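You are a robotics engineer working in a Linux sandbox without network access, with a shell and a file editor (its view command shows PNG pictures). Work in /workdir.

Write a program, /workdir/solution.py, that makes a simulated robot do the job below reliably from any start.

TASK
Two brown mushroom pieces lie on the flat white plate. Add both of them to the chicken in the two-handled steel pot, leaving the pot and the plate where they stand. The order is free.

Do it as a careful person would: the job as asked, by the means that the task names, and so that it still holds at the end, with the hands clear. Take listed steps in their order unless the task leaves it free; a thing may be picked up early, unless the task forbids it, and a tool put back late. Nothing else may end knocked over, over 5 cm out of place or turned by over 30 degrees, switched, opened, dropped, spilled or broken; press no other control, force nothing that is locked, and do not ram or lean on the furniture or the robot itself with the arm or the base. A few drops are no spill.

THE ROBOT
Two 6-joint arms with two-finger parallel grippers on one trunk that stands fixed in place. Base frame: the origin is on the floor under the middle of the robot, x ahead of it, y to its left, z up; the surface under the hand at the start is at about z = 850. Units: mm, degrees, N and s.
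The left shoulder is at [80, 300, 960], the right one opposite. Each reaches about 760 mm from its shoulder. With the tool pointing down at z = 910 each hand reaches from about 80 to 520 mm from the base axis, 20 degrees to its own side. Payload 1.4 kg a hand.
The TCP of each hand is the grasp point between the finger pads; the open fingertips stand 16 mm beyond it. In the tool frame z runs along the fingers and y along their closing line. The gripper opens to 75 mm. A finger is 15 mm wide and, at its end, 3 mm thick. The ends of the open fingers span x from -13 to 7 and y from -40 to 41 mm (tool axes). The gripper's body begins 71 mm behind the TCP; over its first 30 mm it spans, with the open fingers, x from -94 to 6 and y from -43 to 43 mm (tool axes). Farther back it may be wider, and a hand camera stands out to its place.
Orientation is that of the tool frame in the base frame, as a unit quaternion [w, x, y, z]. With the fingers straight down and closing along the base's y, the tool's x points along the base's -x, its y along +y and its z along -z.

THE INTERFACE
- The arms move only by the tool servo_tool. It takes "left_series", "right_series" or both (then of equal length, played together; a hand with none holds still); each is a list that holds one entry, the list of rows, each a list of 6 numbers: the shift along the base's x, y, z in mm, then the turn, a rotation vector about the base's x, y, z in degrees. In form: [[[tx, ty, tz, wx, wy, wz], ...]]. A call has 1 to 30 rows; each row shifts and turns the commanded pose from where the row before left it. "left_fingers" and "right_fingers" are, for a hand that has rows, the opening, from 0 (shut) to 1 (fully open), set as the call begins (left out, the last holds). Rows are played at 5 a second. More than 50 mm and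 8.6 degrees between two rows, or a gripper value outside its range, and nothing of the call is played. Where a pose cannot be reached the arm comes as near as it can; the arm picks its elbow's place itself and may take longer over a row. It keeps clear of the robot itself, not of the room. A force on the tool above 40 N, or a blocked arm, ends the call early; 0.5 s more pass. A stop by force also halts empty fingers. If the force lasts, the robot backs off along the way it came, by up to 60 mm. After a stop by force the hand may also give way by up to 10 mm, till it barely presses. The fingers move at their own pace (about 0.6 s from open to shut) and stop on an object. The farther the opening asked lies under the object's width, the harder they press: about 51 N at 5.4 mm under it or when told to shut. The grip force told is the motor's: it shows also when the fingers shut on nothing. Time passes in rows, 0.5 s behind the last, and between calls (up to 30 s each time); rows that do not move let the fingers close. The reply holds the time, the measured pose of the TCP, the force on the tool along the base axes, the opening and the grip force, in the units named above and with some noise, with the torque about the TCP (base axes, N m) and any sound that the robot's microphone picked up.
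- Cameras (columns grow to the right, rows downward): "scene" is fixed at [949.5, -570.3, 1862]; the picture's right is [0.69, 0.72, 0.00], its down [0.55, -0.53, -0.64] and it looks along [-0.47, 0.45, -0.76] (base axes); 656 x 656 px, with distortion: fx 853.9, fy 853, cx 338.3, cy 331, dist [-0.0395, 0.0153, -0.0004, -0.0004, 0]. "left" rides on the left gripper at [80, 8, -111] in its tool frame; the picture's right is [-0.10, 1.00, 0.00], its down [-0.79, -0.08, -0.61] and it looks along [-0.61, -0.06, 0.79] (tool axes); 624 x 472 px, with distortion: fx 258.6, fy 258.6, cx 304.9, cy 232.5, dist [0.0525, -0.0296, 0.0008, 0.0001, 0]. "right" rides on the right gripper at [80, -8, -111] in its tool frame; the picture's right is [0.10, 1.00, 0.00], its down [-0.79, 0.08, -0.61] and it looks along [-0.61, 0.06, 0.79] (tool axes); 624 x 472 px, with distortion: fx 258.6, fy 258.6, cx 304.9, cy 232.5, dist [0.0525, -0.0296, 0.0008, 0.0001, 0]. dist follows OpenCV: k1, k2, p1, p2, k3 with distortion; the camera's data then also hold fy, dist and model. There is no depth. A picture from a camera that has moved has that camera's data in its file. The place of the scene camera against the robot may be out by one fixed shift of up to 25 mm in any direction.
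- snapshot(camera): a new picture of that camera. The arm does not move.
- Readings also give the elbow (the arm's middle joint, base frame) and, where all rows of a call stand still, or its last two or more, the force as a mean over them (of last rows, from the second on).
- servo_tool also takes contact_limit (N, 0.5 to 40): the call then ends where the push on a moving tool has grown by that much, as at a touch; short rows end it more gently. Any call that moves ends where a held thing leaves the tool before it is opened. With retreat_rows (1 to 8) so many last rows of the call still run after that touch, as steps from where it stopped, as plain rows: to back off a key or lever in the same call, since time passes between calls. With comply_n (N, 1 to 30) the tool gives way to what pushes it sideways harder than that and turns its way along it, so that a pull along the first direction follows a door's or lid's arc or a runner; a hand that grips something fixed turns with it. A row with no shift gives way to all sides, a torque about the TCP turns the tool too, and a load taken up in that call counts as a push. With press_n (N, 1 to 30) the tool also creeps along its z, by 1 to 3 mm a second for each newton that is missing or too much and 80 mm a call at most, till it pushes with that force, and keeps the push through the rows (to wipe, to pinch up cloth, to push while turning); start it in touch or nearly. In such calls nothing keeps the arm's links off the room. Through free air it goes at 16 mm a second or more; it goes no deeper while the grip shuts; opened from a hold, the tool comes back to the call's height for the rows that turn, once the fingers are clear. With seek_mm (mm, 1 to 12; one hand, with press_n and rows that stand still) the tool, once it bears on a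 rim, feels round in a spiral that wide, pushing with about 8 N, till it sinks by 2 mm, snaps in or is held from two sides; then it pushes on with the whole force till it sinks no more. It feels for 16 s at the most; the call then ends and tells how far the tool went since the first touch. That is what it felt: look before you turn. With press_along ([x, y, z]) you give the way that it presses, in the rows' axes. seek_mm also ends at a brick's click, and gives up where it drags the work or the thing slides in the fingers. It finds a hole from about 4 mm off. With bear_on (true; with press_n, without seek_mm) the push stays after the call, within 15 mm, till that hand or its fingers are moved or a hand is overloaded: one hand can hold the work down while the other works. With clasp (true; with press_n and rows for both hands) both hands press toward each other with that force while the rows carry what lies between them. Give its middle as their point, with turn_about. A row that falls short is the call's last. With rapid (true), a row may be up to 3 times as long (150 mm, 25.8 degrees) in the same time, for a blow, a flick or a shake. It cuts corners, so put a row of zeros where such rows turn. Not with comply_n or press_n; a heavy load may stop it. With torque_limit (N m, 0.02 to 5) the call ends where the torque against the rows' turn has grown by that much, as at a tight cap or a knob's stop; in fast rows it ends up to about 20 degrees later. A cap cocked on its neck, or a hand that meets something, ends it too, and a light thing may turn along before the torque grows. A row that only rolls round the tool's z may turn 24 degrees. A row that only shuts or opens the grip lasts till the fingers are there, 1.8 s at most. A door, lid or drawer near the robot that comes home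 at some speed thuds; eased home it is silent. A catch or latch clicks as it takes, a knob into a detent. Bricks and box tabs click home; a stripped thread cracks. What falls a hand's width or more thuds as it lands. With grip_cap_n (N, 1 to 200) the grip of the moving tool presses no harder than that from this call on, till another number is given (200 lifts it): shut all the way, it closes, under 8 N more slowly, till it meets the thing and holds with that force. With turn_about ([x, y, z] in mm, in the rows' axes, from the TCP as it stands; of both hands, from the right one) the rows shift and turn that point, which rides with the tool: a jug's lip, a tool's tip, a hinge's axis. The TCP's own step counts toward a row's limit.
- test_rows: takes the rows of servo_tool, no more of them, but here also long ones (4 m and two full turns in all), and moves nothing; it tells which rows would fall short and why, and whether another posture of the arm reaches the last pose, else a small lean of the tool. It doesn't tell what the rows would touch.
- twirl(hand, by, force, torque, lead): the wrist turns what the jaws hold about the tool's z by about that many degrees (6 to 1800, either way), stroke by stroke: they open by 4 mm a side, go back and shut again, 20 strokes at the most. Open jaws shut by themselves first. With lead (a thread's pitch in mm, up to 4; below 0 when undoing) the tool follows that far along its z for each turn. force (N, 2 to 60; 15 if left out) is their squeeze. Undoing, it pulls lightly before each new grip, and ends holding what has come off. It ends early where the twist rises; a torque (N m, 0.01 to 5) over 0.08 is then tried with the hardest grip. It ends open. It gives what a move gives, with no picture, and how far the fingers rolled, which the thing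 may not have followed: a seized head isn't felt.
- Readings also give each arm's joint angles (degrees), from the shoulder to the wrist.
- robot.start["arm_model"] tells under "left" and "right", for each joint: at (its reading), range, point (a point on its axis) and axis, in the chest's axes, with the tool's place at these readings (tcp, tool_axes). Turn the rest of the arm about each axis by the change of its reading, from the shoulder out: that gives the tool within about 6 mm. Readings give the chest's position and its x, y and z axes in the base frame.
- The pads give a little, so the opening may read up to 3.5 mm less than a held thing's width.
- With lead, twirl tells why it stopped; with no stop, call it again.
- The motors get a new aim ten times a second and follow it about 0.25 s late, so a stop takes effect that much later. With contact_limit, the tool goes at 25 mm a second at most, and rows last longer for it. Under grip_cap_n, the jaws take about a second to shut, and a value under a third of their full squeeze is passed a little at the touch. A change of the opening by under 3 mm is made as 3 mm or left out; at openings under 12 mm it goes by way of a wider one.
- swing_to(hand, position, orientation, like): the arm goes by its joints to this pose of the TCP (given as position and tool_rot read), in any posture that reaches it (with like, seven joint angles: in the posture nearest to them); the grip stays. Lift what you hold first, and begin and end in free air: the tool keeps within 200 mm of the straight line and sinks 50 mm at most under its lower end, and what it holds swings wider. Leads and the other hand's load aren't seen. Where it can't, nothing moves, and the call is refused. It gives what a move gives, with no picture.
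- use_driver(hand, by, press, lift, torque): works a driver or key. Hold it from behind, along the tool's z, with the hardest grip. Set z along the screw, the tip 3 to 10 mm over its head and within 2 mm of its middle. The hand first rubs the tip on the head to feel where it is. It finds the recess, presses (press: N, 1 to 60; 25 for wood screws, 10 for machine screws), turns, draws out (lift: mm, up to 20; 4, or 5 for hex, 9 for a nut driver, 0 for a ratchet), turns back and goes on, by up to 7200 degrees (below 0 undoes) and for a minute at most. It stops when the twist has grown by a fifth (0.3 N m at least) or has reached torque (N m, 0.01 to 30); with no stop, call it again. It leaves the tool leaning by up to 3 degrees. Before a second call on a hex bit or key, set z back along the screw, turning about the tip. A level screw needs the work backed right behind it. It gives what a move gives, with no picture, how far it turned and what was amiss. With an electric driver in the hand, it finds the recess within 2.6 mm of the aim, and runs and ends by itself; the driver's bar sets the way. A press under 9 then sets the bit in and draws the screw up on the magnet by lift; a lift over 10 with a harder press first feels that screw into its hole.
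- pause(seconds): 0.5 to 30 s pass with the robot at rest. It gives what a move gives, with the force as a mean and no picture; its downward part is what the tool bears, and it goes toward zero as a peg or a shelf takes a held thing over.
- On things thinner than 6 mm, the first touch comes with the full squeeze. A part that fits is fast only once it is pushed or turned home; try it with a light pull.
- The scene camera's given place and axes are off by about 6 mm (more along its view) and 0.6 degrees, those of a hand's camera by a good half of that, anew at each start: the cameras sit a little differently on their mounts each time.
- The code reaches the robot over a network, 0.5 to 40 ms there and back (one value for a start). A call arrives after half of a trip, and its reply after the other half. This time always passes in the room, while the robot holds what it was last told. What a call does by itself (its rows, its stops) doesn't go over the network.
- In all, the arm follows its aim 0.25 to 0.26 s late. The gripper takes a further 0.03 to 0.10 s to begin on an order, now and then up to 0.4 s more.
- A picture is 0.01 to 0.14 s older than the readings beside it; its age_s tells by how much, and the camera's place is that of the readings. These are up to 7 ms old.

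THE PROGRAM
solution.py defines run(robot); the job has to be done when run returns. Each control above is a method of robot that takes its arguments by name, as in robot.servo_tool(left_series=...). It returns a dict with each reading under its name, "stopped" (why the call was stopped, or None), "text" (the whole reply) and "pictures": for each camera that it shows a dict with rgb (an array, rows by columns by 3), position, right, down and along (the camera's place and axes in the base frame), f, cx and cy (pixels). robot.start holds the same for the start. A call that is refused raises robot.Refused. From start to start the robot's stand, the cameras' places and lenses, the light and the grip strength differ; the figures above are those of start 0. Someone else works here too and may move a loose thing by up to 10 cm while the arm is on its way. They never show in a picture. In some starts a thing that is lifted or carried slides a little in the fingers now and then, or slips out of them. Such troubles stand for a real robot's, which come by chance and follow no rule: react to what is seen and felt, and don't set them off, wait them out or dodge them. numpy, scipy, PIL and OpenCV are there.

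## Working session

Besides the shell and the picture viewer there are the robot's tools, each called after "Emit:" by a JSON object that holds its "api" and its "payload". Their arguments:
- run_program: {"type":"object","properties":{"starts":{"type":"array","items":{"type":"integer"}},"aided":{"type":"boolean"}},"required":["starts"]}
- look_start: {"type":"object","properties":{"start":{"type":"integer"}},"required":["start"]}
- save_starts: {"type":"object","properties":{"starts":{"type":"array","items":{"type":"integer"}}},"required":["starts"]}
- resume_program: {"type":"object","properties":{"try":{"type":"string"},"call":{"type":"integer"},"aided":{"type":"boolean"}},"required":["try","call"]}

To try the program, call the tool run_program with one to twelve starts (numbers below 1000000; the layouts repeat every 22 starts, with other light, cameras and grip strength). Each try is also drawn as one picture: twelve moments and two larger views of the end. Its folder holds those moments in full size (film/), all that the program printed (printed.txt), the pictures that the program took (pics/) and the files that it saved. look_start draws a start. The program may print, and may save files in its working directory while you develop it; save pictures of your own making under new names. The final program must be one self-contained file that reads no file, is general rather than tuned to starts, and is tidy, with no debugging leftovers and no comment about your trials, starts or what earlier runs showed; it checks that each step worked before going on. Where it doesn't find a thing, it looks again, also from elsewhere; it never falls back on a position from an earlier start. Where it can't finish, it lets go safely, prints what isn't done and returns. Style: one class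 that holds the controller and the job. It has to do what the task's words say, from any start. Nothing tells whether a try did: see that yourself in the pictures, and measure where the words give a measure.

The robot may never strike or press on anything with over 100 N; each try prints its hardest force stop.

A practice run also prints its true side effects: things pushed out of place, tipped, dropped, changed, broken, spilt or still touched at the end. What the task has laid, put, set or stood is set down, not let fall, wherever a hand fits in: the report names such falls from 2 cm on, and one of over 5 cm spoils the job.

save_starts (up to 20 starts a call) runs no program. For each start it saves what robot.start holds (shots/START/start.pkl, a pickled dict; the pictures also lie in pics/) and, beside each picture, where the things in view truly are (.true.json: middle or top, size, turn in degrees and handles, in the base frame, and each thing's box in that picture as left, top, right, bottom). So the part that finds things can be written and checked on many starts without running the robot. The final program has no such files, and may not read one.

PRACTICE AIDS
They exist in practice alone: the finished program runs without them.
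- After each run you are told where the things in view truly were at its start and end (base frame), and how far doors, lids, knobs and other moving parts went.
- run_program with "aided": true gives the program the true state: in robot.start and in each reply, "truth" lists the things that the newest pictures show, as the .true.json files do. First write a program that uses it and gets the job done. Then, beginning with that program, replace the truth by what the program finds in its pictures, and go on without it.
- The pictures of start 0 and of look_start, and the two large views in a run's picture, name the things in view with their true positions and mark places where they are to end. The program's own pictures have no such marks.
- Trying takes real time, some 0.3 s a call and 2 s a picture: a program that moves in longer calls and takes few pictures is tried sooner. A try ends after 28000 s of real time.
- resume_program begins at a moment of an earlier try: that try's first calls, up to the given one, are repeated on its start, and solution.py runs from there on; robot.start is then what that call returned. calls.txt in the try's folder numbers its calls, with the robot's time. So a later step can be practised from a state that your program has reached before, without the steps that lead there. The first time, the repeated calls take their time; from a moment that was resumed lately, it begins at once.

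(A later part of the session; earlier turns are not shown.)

Emit:
{"api": "run_program", "payload": {"starts": [10,12,9,8,15,17]}}

```text
start 10: the program ran to its end; ended at 200 s after 148 calls; force stops 0; side effects: none; picture: runs/021_start10/film.png
truly, at the start (base frame, mm): mushroom piece middle [471.0, 99.0, 863.0], turned -90.0 degrees; mushroom piece middle [468.0, 40.0, 862.0], turned -90.0 degrees; chicken piece middle [538.0, -217.0, 908.0], turned -98.0 degrees; chicken piece middle [551.0, -202.0, 866.0], turned -69.0 degrees; chicken piece middle [573.0, -243.0, 904.0], turned -151.0 degrees; chicken piece middle [561.0, -191.0, 897.0], turned -84.0 degrees; chicken piece middle [535.0, -144.0, 892.0], turned -123.0 degrees; chicken piece middle [549.0, -154.0, 869.0], turned -114.0 degrees; chicken piece middle [597.0, -211.0, 890.0], turned -140.0 degrees; ginger slice middle [588.0, -178.0, 889.0], turned -93.0 degrees; chicken piece middle [575.0, -154.0, 896.0], turned -60.0 degrees; chicken piece middle [592.0, -164.0, 869.0], turned -128.0 degrees; ginger slice middle [611.0, -188.0, 903.0], turned -1.0 degrees; side plate middle [470.0, 70.0, 860.0], turned -90.0 degrees; chicken piece middle [566.0, -126.0, 892.0], turned -133.0 degrees; chicken piece middle [634.0, -241.0, 866.0], turned 20.0 degrees
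truly, at the end (base frame, mm): mushroom piece middle [585.0, -147.0, 911.0], turned -177.0 degrees; mushroom piece middle [603.0, -214.0, 916.0], turned -77.0 degrees; chicken piece middle [535.0, -144.0, 892.0], turned -123.0 degrees; chicken piece middle [538.0, -217.0, 907.0], turned -95.0 degrees; chicken piece middle [561.0, -191.0, 897.0], turned -84.0 degrees; chicken piece middle [549.0, -154.0, 869.0], turned -114.0 degrees; chicken piece middle [566.0, -126.0, 892.0], turned -133.0 degrees; chicken piece middle [551.0, -202.0, 866.0], turned -69.0 degrees; chicken piece middle [575.0, -154.0, 896.0], turned -60.0 degrees; chicken piece middle [573.0, -243.0, 904.0], turned -151.0 degrees; ginger slice middle [588.0, -178.0, 888.0], turned -94.0 degrees; chicken piece middle [595.0, -118.0, 896.0], turned -68.0 degrees; chicken piece middle [592.0, -164.0, 869.0], turned -128.0 degrees; chicken piece middle [597.0, -211.0, 890.0], turned -140.0 degrees; ginger slice middle [611.0, -188.0, 903.0], turned -1.0 degrees; chicken piece middle [615.0, -133.0, 910.0], turned -97.0 degrees
Setback: the piece is no longer where it was
Both mushroom pieces are in the pot.

start 12: the program ran to its end; ended at 223 s after 166 calls; force stops 0; side effects: none; picture: runs/021_start12/film.png
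truly, at the start (base frame, mm): mushroom piece middle [421.0, 149.0, 863.0], turned -90.0 degrees; pot top [560.0, -130.0, 854.0], turned -90.0 degrees; mushroom piece middle [418.0, 90.0, 862.0], turned -90.0 degrees; chicken piece middle [488.0, -167.0, 908.0], turned -98.0 degrees; chicken piece middle [523.0, -193.0, 904.0], turned -151.0 degrees; chicken piece middle [534.0, -191.0, 865.0], turned -24.0 degrees; side plate middle [420.0, 120.0, 860.0], turned -90.0 degrees; chicken piece middle [511.0, -141.0, 897.0], turned -84.0 degrees; chicken piece middle [547.0, -161.0, 890.0], turned -140.0 degrees; chicken piece middle [589.0, -200.0, 892.0], turned -156.0 degrees; chicken piece middle [499.0, -104.0, 869.0], turned -114.0 degrees; ginger slice middle [538.0, -128.0, 889.0], turned -93.0 degrees; chicken piece middle [485.0, -94.0, 892.0], turned -123.0 degrees; ginger slice middle [561.0, -138.0, 903.0], turned -1.0 degrees; chicken piece middle [542.0, -114.0, 869.0], turned -128.0 degrees; steel pot middle [560.0, -130.0, 901.0], turned -90.0 degrees
truly, at the end (base frame, mm): mushroom piece middle [531.0, -95.0, 913.0], turned -154.0 degrees; pot top [560.0, -130.0, 854.0], turned -90.0 degrees; mushroom piece middle [553.0, -162.0, 915.0], turned -76.0 degrees; chicken piece middle [485.0, -94.0, 892.0], turned -123.0 degrees; chicken piece middle [488.0, -167.0, 907.0], turned -95.0 degrees; chicken piece middle [511.0, -141.0, 897.0], turned -84.0 degrees; chicken piece middle [499.0, -104.0, 869.0], turned -114.0 degrees; chicken piece middle [516.0, -76.0, 892.0], turned -133.0 degrees; chicken piece middle [525.0, -104.0, 896.0], turned -60.0 degrees; chicken piece middle [523.0, -193.0, 904.0], turned -151.0 degrees; ginger slice middle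 [538.0, -128.0, 889.0], turned -94.0 degrees; chicken piece middle [545.0, -68.0, 896.0], turned -69.0 degrees; chicken piece middle [536.0, -70.0, 869.0], turned -162.0 degrees; chicken piece middle [547.0, -161.0, 890.0], turned -140.0 degrees; ginger slice middle [561.0, -138.0, 903.0], turned -1.0 degrees; chicken piece middle [542.0, -114.0, 869.0], turned -128.0 degrees
Both mushroom pieces are in the pot.

start 9: the program ran to its end; ended at 190 s after 136 calls; force stops 0; side effects: none; picture: runs/021_start9/film.png
truly, at the start (base frame, mm): mushroom piece middle [421.0, 149.0, 863.0], turned -90.0 degrees; pot top [560.0, -130.0, 854.0], turned -90.0 degrees; mushroom piece middle [418.0, 90.0, 862.0], turned -90.0 degrees; chicken piece middle [488.0, -167.0, 908.0], turned -98.0 degrees; chicken piece middle [523.0, -193.0, 904.0], turned -151.0 degrees; chicken piece middle [534.0, -191.0, 865.0], turned -24.0 degrees; side plate middle [420.0, 120.0, 860.0], turned -90.0 degrees; chicken piece middle [511.0, -141.0, 897.0], turned -84.0 degrees; chicken piece middle [547.0, -161.0, 890.0], turned -140.0 degrees; chicken piece middle [589.0, -200.0, 892.0], turned -156.0 degrees; chicken piece middle [499.0, -104.0, 869.0], turned -114.0 degrees; ginger slice middle [538.0, -128.0, 889.0], turned -93.0 degrees; chicken piece middle [485.0, -94.0, 892.0], turned -123.0 degrees; ginger slice middle [561.0, -138.0, 903.0], turned -1.0 degrees; chicken piece middle [542.0, -114.0, 869.0], turned -128.0 degrees; steel pot middle [560.0, -130.0, 901.0], turned -90.0 degrees
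truly, at the end (base frame, mm): mushroom piece middle [551.0, -163.0, 914.0], turned -163.0 degrees; pot top [560.0, -130.0, 854.0], turned -90.0 degrees; mushroom piece middle [530.0, -95.0, 911.0], turned -138.0 degrees; chicken piece middle [485.0, -94.0, 892.0], turned -124.0 degrees; chicken piece middle [488.0, -167.0, 906.0], turned -95.0 degrees; chicken piece middle [511.0, -141.0, 897.0], turned -84.0 degrees; chicken piece middle [499.0, -104.0, 869.0], turned -114.0 degrees; chicken piece middle [515.0, -76.0, 892.0], turned -133.0 degrees; chicken piece middle [525.0, -103.0, 895.0], turned -61.0 degrees; chicken piece middle [523.0, -193.0, 904.0], turned -151.0 degrees; ginger slice middle [538.0, -129.0, 886.0], turned -95.0 degrees; chicken piece middle [546.0, -67.0, 896.0], turned -69.0 degrees; chicken piece middle [536.0, -70.0, 869.0], turned -162.0 degrees; chicken piece middle [547.0, -162.0, 890.0], turned -140.0 degrees; ginger slice middle [561.0, -138.0, 903.0], turned -1.0 degrees; chicken piece middle [542.0, -114.0, 869.0], turned -128.0 degrees
Both mushroom pieces are in the pot.

start 8: the program ran to its end; ended at 217 s after 159 calls; force stops 0; side effects: none; picture: runs/021_start8/film.png
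truly, at the start (base frame, mm): mushroom piece middle [471.0, 149.0, 863.0], turned -90.0 degrees; pot top [610.0, -130.0, 854.0], turned -90.0 degrees; mushroom piece middle [468.0, 90.0, 862.0], turned -90.0 degrees; side plate middle [470.0, 120.0, 860.0], turned -90.0 degrees; chicken piece middle [538.0, -167.0, 908.0], turned -98.0 degrees; chicken piece middle [573.0, -193.0, 904.0], turned -151.0 degrees; chicken piece middle [584.0, -191.0, 865.0], turned -24.0 degrees; chicken piece middle [561.0, -141.0, 897.0], turned -84.0 degrees; chicken piece middle [597.0, -161.0, 890.0], turned -140.0 degrees; chicken piece middle [535.0, -94.0, 892.0], turned -123.0 degrees; chicken piece middle [549.0, -104.0, 869.0], turned -114.0 degrees; ginger slice middle [588.0, -128.0, 889.0], turned -93.0 degrees; chicken piece middle [639.0, -200.0, 892.0], turned -156.0 degrees; chicken piece middle [575.0, -104.0, 896.0], turned -60.0 degrees; chicken piece middle [592.0, -114.0, 869.0], turned -128.0 degrees; ginger slice middle [611.0, -138.0, 903.0], turned -1.0 degrees
truly, at the end (base frame, mm): mushroom piece middle [563.0, -115.0, 901.0], turned 160.0 degrees; pot top [610.0, -130.0, 854.0], turned -90.0 degrees; mushroom piece middle [555.0, -117.0, 913.0], turned -100.0 degrees; chicken piece middle [538.0, -167.0, 908.0], turned -98.0 degrees; chicken piece middle [535.0, -94.0, 892.0], turned -123.0 degrees; chicken piece middle [561.0, -141.0, 897.0], turned -84.0 degrees; chicken piece middle [565.0, -75.0, 892.0], turned -133.0 degrees; chicken piece middle [576.0, -102.0, 895.0], turned -61.0 degrees; chicken piece middle [573.0, -193.0, 904.0], turned -151.0 degrees; ginger slice middle [588.0, -128.0, 886.0], turned -95.0 degrees; chicken piece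 middle [597.0, -161.0, 890.0], turned -140.0 degrees; chicken piece middle [595.0, -68.0, 896.0], turned -69.0 degrees; chicken piece middle [584.0, -191.0, 865.0], turned -24.0 degrees; chicken piece middle [592.0, -114.0, 869.0], turned -128.0 degrees; ginger slice middle [611.0, -138.0, 903.0], turned -1.0 degrees; chicken piece middle [586.0, -70.0, 869.0], turned -162.0 degrees
Setback: the pot is no longer where it was
Both mushroom pieces are in the pot.

start 15: the program ran to its end; ended at 187 s after 136 calls; force stops 0; side effects: none; picture: runs/021_start15/film.png
truly, at the start (base frame, mm): mushroom piece middle [471.0, 99.0, 863.0], turned -90.0 degrees; mushroom piece middle [468.0, 40.0, 862.0], turned -90.0 degrees; chicken piece middle [538.0, -217.0, 908.0], turned -98.0 degrees; chicken piece middle [551.0, -202.0, 866.0], turned -69.0 degrees; chicken piece middle [573.0, -243.0, 904.0], turned -151.0 degrees; chicken piece middle [561.0, -191.0, 897.0], turned -84.0 degrees; chicken piece middle [584.0, -241.0, 865.0], turned -24.0 degrees; chicken piece middle [535.0, -144.0, 892.0], turned -123.0 degrees; chicken piece middle [549.0, -154.0, 869.0], turned -114.0 degrees; chicken piece middle [597.0, -211.0, 890.0], turned -140.0 degrees; ginger slice middle [588.0, -178.0, 889.0], turned -93.0 degrees; chicken piece middle [575.0, -154.0, 896.0], turned -60.0 degrees; chicken piece middle [592.0, -164.0, 869.0], turned -128.0 degrees; ginger slice middle [611.0, -188.0, 903.0], turned -1.0 degrees; chicken piece middle [566.0, -126.0, 892.0], turned -133.0 degrees; steel pot middle [610.0, -180.0, 901.0], turned -90.0 degrees
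truly, at the end (base frame, mm): mushroom piece middle [603.0, -214.0, 914.0], turned -165.0 degrees; mushroom piece middle [583.0, -140.0, 911.0], turned -48.0 degrees; chicken piece middle [535.0, -144.0, 892.0], turned -123.0 degrees; chicken piece middle [538.0, -217.0, 907.0], turned -95.0 degrees; chicken piece middle [549.0, -154.0, 869.0], turned -114.0 degrees; chicken piece middle [566.0, -126.0, 892.0], turned -133.0 degrees; chicken piece middle [561.0, -191.0, 897.0], turned -84.0 degrees; chicken piece middle [551.0, -202.0, 866.0], turned -69.0 degrees; chicken piece middle [575.0, -154.0, 896.0], turned -60.0 degrees; ginger slice middle [588.0, -178.0, 888.0], turned -94.0 degrees; chicken piece middle [573.0, -243.0, 904.0], turned -151.0 degrees; chicken piece middle [595.0, -118.0, 896.0], turned -69.0 degrees; chicken piece middle [586.0, -120.0, 869.0], turned -162.0 degrees; chicken piece middle [592.0, -164.0, 869.0], turned -128.0 degrees; chicken piece middle [597.0, -211.0, 890.0], turned -140.0 degrees; chicken piece middle [615.0, -133.0, 910.0], turned -97.0 degrees
Both mushroom pieces are in the pot.

start 17: the program ran to its end; ended at 198 s after 150 calls; force stops 0; side effects: none; picture: runs/021_start17/film.png
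truly, at the start (base frame, mm): mushroom piece middle [471.0, 149.0, 863.0], turned -90.0 degrees; mushroom piece middle [468.0, 90.0, 862.0], turned -90.0 degrees; chicken piece middle [538.0, -167.0, 908.0], turned -98.0 degrees; side plate middle [470.0, 120.0, 860.0], turned -90.0 degrees; chicken piece middle [573.0, -193.0, 904.0], turned -151.0 degrees; chicken piece middle [561.0, -141.0, 897.0], turned -84.0 degrees; chicken piece middle [597.0, -161.0, 890.0], turned -140.0 degrees; chicken piece middle [535.0, -94.0, 892.0], turned -123.0 degrees; chicken piece middle [549.0, -104.0, 869.0], turned -114.0 degrees; ginger slice middle [588.0, -128.0, 889.0], turned -93.0 degrees; chicken piece middle [639.0, -200.0, 892.0], turned -156.0 degrees; chicken piece middle [634.0, -191.0, 866.0], turned 20.0 degrees; chicken piece middle [575.0, -104.0, 896.0], turned -60.0 degrees; chicken piece middle [592.0, -114.0, 869.0], turned -128.0 degrees; ginger slice middle [611.0, -138.0, 903.0], turned -1.0 degrees; steel pot middle [610.0, -130.0, 901.0], turned -90.0 degrees
truly, at the end (base frame, mm): mushroom piece middle [579.0, -95.0, 913.0], turned -136.0 degrees; mushroom piece middle [604.0, -160.0, 915.0], turned -78.0 degrees; chicken piece middle [538.0, -167.0, 906.0], turned -95.0 degrees; chicken piece middle [535.0, -94.0, 892.0], turned -125.0 degrees; chicken piece middle [561.0, -141.0, 897.0], turned -84.0 degrees; chicken piece middle [573.0, -193.0, 904.0], turned -151.0 degrees; chicken piece middle [549.0, -104.0, 869.0], turned -114.0 degrees; chicken piece middle [575.0, -103.0, 895.0], turned -61.0 degrees; chicken piece middle [565.0, -76.0, 892.0], turned -134.0 degrees; chicken piece middle [597.0, -162.0, 890.0], turned -140.0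 degrees; ginger slice middle [590.0, -135.0, 879.0], turned -94.0 degrees; ginger slice middle [611.0, -138.0, 903.0], turned 0.0 degrees; chicken piece middle [592.0, -114.0, 869.0], turned -128.0 degrees; steel pot middle [610.0, -130.0, 901.0], turned -90.0 degrees; chicken piece middle [595.0, -68.0, 896.0], turned -68.0 degrees; chicken piece middle [615.0, -84.0, 909.0], turned -97.0 degrees
truly, parts that move: right ring key slides from 0 (shut) to 2 (open) mm: -0 at the start, -0 to -0 on the way, -0 at the end; hob plus key slides from 0 (shut) to 2 (open) mm: -0 at the start, -0 to -0 on the way, -0 at the end; left food cupboard door turns from 0 (shut) to 108 (open) degrees: 0 at the start, 0 to 0 on the way, 0 at the end
Both mushroom pieces are in the pot.
```

```bash
cd /workdir; for d in runs/021_*; do echo "== $d"; grep -E '^(GRASP|PRE|PINCH|SPOT|LOWERED|STOP|GROWTH)' $d/log.txt | sed 's/  */ /g; s/\[ /[/g; s/ \]/]/g' | cut -c1-150; done
```

```text
== runs/021_start10
GRASP [470.1 106.3 863.] [80. 30. -0.] area 340 risk 0.1 [-1.4 -4.8 -2.5]
GRASP [467.3 108.7 863.] [75. 30. -0.] area 367 risk 0.1 [-2. -4.7 -2.5]
GRASP [471.1 110.9 856.4] [80. 30. -0.] area 324 risk 0.1 [-1.2 -4.9 -2.5]
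LOWERED open [0.4 -0.3 0.9] [-3.7 -4.5 0.5] 33.8 0.1 early 0.0
PRE est [6.3 0.5 1.8] seen at est height [2.6 1.7 1.8] at tip+6 [-5.4 1. 6.] 14 21
PINCH breadth 11.7 risk 0.2 w 13.6 f 5.2 off [-0.3 1. 1.1]
SPOT [576.3 -148.2 915.9] [-30.4 35.4 -36.1] [15. 30. 0.] overhang 3.6 w 13.6
LOWERED held [0.3 -1.1 -0.8] [5.9 2. 1.] 13.6 5.0 early 0.0
GROWTH 10.5
GRASP [465.9 57.6 859.4] [5. 30. 0.] area 468 risk 0.5 [-4. -0. -2.5]
GRASP [463.8 53.5 863.1] [5. 30. 0.] area 442 risk 0.4 [-4. -0.4 -2.5]
LOWERED open [-1.3 0.5 0.9] [-5.8 -4.6 0.3] 53.9 0.1 early 0.0
PRE est [6.4 -0.8 1.8] seen at est height [2.5 -0.5 1.8] at tip+6 [-5.1 -1. 6.] 25 37
PINCH breadth 30.7 risk 0.3 w 27.9 f 3.6 off [3. 1.8 1.1]
SPOT [596. -202.2 918.7] [-8.5 -30.4 -35.3] [10. 30. 0.] overhang 3.6 w 27.9
LOWERED held [0.8 -0.7 1.] [8.5 1.6 1.5] 27.9 3.6 early 0.0
GROWTH 18.8
== runs/021_start12
GRASP [422.7 161.8 854.] [85. 34. -0.] area 328 risk 0.3 [-0. -5. -2.5]
GRASP [421.4 155.7 860.2] [85. 30. 0.] area 339 risk 0.3 [-0.2 -5. -2.5]
LOWERED open [0.3 1.7 -0.1] [4. 4.1 4.3] 35.0 0.2 early 0.0
PRE est [2.7 0.5 2.5] seen at est height [1.3 1.2 2.5] at tip+6 [-5.1 0.8 6.] 16 23
PINCH breadth 12.4 risk 0.3 w 13.9 f 4.1 off [-1.1 2. -0.5]
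SPOT [522.5 -96.5 916.5] [-30.3 34.9 -39.] [25. 30. 0.] overhang 2.0 w 13.9
LOWERED held [0.4 -0.5 -1.8] [1. 0.4 0.6] 14.0 4.5 early 0.0
GROWTH 12.0
GRASP [413.8 95. 864.] [10. 30. 0.] area 457 risk 1.1 [-3.9 -0.7 -2.5]
GRASP [412.3 93.2 864.9] [10. 30. 0.] area 555 risk 0.2 [-4. -0.4 -2.5]
LOWERED open [0.5 1.2 -0.7] [0.1 3.4 3.4] 53.9 0.1 early 0.0
PRE est [4.2 -1. 2.6] seen at est height [1.6 -1. 2.6] at tip+6 [-4.6 -1.2 6.] 25 37
PINCH breadth 30.2 risk 0.2 w 29.8 f 2.0 off [1.8 -0.6 -0.7]
SPOT [542.1 -160. 919.2] [-10.4 -30.6 -36.] [15. 30. 0.] overhang 1.8 w 29.9
LOWERED held [1. -0.7 0.7] [4.9 1.5 0.6] 29.9 2.3 early 0.0
GROWTH 19.5
== runs/021_start15
GRASP [462.1 108.9 856.4] [85. 30. 0.] area 274 risk 0.2 [-0.3 -5. -2.5]
GRASP [460.5 107.2 859.6] [85. 30. 0.] area 258 risk 0.3 [-0.2 -5. -2.5]
LOWERED open [0.7 -1.9 1.2] [1.8 -0.8 3.7] 33.1 0.1 early 0.0
PRE est [7.4 0. 1.6] seen at est height [1.4 -0.1 1.6] at tip+6 [-6.6 -0.7 6.] 13 18
PINCH breadth 10.9 risk 0.2 w 13.3 f 5.5 off [-1.4 -0.6 1.6]
SPOT [594.5 -207.2 918.4] [-8.5 -30.4 -34.3] [10. 30. 0.] overhang 4.1 w 13.3
LOWERED held [1.3 -0.7 0.5] [7.5 1.2 0.8] 13.3 5.6 early 0.0
GROWTH 16.5
GRASP [457.5 41.3 864.7] [5. 30. 0.] area 428 risk 1.0 [-4. -0.6 -2.5]
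GRASP [457.8 41.1 865.2] [5. 30. 0.] area 409 risk 0.5 [-4. -0.4 -2.5]
LOWERED open [0.9 0.5 -0.9] [-7. -6.7 -0.4] 50.1 0.2 early 0.0
PRE est [4.3 -0.4 3.3] seen at est height [-1.6 -0.3 3.3] at tip+6 [-6.5 -0.6 6.] 25 35
PINCH breadth 28.6 risk 0.3 w 28.9 f 3.7 off [2.8 1.6 -1.2]
SPOT [571.6 -138.7 913.2] [-31.8 38.2 -39.7] [45. 30. 0.] overhang 1.3 w 28.9
LOWERED held [-0.4 0.8 1.8] [7.4 1.4 0.7] 28.9 3.4 early 0.0
GROWTH 15.0
== runs/021_start17
GRASP [494. 158.4 855.5] [75. 46. 0.] area 332 risk 0.4 [-2.4 -10.8 -2.5]
GRASP [486.5 155.9 859.6] [75. 38. -0.] area 316 risk 0.2 [-1.5 -7.9 -2.5]
LOWERED open [-0.3 -0.6 1.7] [-5. -4.5 0.6] 33.8 0.0 early 0.0
PRE est [5.1 0.7 0.8] seen at est height [-0.7 0.4 0.8] at tip+6 [-13.3 -0.2 6.] 13 15
PINCH breadth 12.7 risk 0.1 w 14.3 f 3.4 off [0.6 2.4 1.8]
SPOT [582.8 -97.8 915.] [-32. 36.6 -36.9] [35. 30. 0.] overhang 4.3 w 14.3
LOWERED held [0.6 -0.2 -4.6] [6.7 2.7 1.4] 14.3 2.8 early 0.0
GROWTH 12.0
GRASP [478.6 88.7 863.1] [5. 30. 0.] area 503 risk 0.4 [-4. -0.5 -2.5]
GRASP [477.9 88.2 863.8] [5. 30. 0.] area 490 risk 0.5 [-4. -0.5 -2.5]
LOWERED open [-0.4 0.3 1.4] [-3.4 -2.3 0.3] 52.8 0.0 early 0.0
PRE est [5.2 -0.7 1.5] seen at est height [1.5 -0.1 1.5] at tip+6 [-6.4 -0.5 6.] 25 36
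PINCH breadth 29.7 risk 0.1 w 30.4 f 2.2 off [0.7 0.5 -0.1]
SPOT [604.3 -165.2 916.] [-10.4 -30.6 -35.9] [15. 30. 0.] overhang 2.4 w 30.4
LOWERED held [0.4 -1.3 1.] [5.3 1.9 2.] 30.4 2.5 early 0.0
GROWTH 21.8
== runs/021_start8
GRASP [487.1 149.6 862.8] [80. 42. 0.] area 326 risk 0.1 [-1. -4.9 -2.5]
GRASP [486.5 149. 865.] [80. 42. 0.] area 339 risk 0.3 [-1.1 -7.9 -2.5]
LOWERED open [0.8 0.8 1.4] [-5.7 -6.5 0.4] 35.0 0.0 early 0.0
PRE est [3.9 1.1 0.7] seen at est height [-48.4 -5.3 0.7] at tip+6 [-59.9 -5.9 6.] 31 39
PINCH breadth 11.5 risk 0.3 w 14.3 f 2.7 off [1.1 2.8 1.5]
SPOT [590.4 -93.9 917.1] [-29.9 40.4 -38.8] [40. 30. -0.] overhang 4.0 w 14.3
SPOT [572.4 -127.8 920.] [-42.5 9.6 -35.7] [10. 38. 0.] overhang 4.0 w 14.3
LOWERED held [-0.3 0.4 -0.3] [-0.2 -0.1 1.2] 14.3 2.5 early 0.0
GROWTH 6.0
GRASP [489.4 84.5 854.] [10. 30. 0.] area 501 risk 0.5 [-4. -0.5 -2.5]
GRASP [489.3 85.8 852.9] [10. 30. 0.] area 529 risk 0.3 [-4. -0.5 -2.5]
LOWERED open [0.5 -1.7 -0.7] [-5. -4. -0.3] 52.0 0.0 early 0.0
PRE est [5.2 1.6 3.] seen at est height [0.3 1.9 3.] at tip+6 [-5.2 1.4 6.] 22 31
PINCH breadth 29.6 risk 0.2 w 29.6 f 3.4 off [1.8 -0.1 -0.8]
SPOT [577.5 -123. 905.7] [-46.5 12.2 -38.7] [-5. 30. -0.] overhang 1.7 w 29.6
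LOWERED held [-2.9 -0.7 9.5] [8.3 2.7 0.] 29.6 3.3 early 9.3
GROWTH 13.5
== runs/021_start9
GRASP [420.5 159.9 857.8] [85. 30. 0.] area 312 risk 0.3 [-0.1 -5. -2.5]
GRASP [418.5 157.3 860.1] [85. 30. 0.] area 307 risk 0.3 [-0.4 -5. -2.5]
LOWERED open [1.5 2.1 1.1] [5.6 5. 4.3] 34.6 0.0 early 0.0
PRE est [2. 2. 1.6] seen at est height [-1.9 3.1 1.6] at tip+6 [-9.5 2.4 6.] 17 19
PINCH breadth 12.3 risk 0.3 w 14.3 f 4.3 off [-0.9 2.5 0.9]
SPOT [545.4 -156.8 916.9] [-8.4 -30.6 -35.6] [15. 30. 0.] overhang 3.4 w 14.3
LOWERED held [1.3 -0.7 1.6] [4.2 1.4 0.8] 14.3 4.3 early 0.0
GROWTH 18.0
GRASP [412.7 95.5 861.8] [5. 30. 0.] area 474 risk 0.5 [-4. -0.4 -2.5]
GRASP [411.5 93.7 863.] [5. 30. 0.] area 515 risk 0.3 [-5. -0.6 -2.5]
LOWERED open [-1.5 -0.6 -0.4] [-3.9 -5.5 0.1] 53.9 0.1 early 0.0
PRE est [6.5 0.4 3.1] seen at est height [2.6 0.2 3.1] at tip+6 [-2.5 -0.1 6.] 24 35
PINCH breadth 30.8 risk 0.4 w 29.7 f 3.9 off [0.3 2.6 -0.5]
SPOT [521.8 -84.7 911.9] [-31.8 41.8 -39.7] [-45. 26. 0.] overhang 2.0 w 29.7
LOWERED held [-2. -1.8 -2.4] [3. 1.8 2.1] 29.7 3.5 early 0.0
GROWTH 13.5
```

```bash
cd /workdir; cat dev/crop2.py; cat > dev/pinchpics.py <<'E'
import sys,glob,cv2,numpy as np
rows=[]
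for d in sys.argv[1:]:
    log=open(d+'/log.txt').read().split('\n'); fs=sorted(glob.glob(d+'/pics/*_right.png'))[1:]; k=0; row=[]
    for l in log:
        if l.startswith(('  look','PINCH','PRE','LOWERED held')):
            if not l.startswith('  look'):
                im=cv2.imread(fs[k])[140:270,235:385]; row.append(cv2.resize(im,None,fx=1.7,fy=1.7,interpolation=cv2.INTER_CUBIC))
            k+=1
    row=(row+[0*row[0]]*6)[:6]; rows.append(np.hstack(row))
cv2.imwrite('/tmp/m.png',np.vstack(rows))
E
python3 dev/pinchpics.py runs/021_start{10,15,17,8}
```

```text
import sys,cv2,numpy as np,os
out=sys.argv[1]; cols=int(sys.argv[2]); fs=sys.argv[3:]
ims=[]
for f in fs:
    im=cv2.imread(f)[::-1,::-1]
    im=cv2.resize(im[185:345,230:430],None,fx=1.7,fy=1.7,interpolation=cv2.INTER_CUBIC)
    cv2.putText(im,f.split('/')[-3][4:]+' '+os.path.basename(f)[:3],(5,20),0,0.6,(0,255,255),2); ims.append(im)
while len(ims)%cols: ims.append(np.zeros_like(ims[0]))
cv2.imwrite(out,np.vstack([np.hstack(ims[i:i+cols]) for i in range(0,len(ims),cols)]))
```

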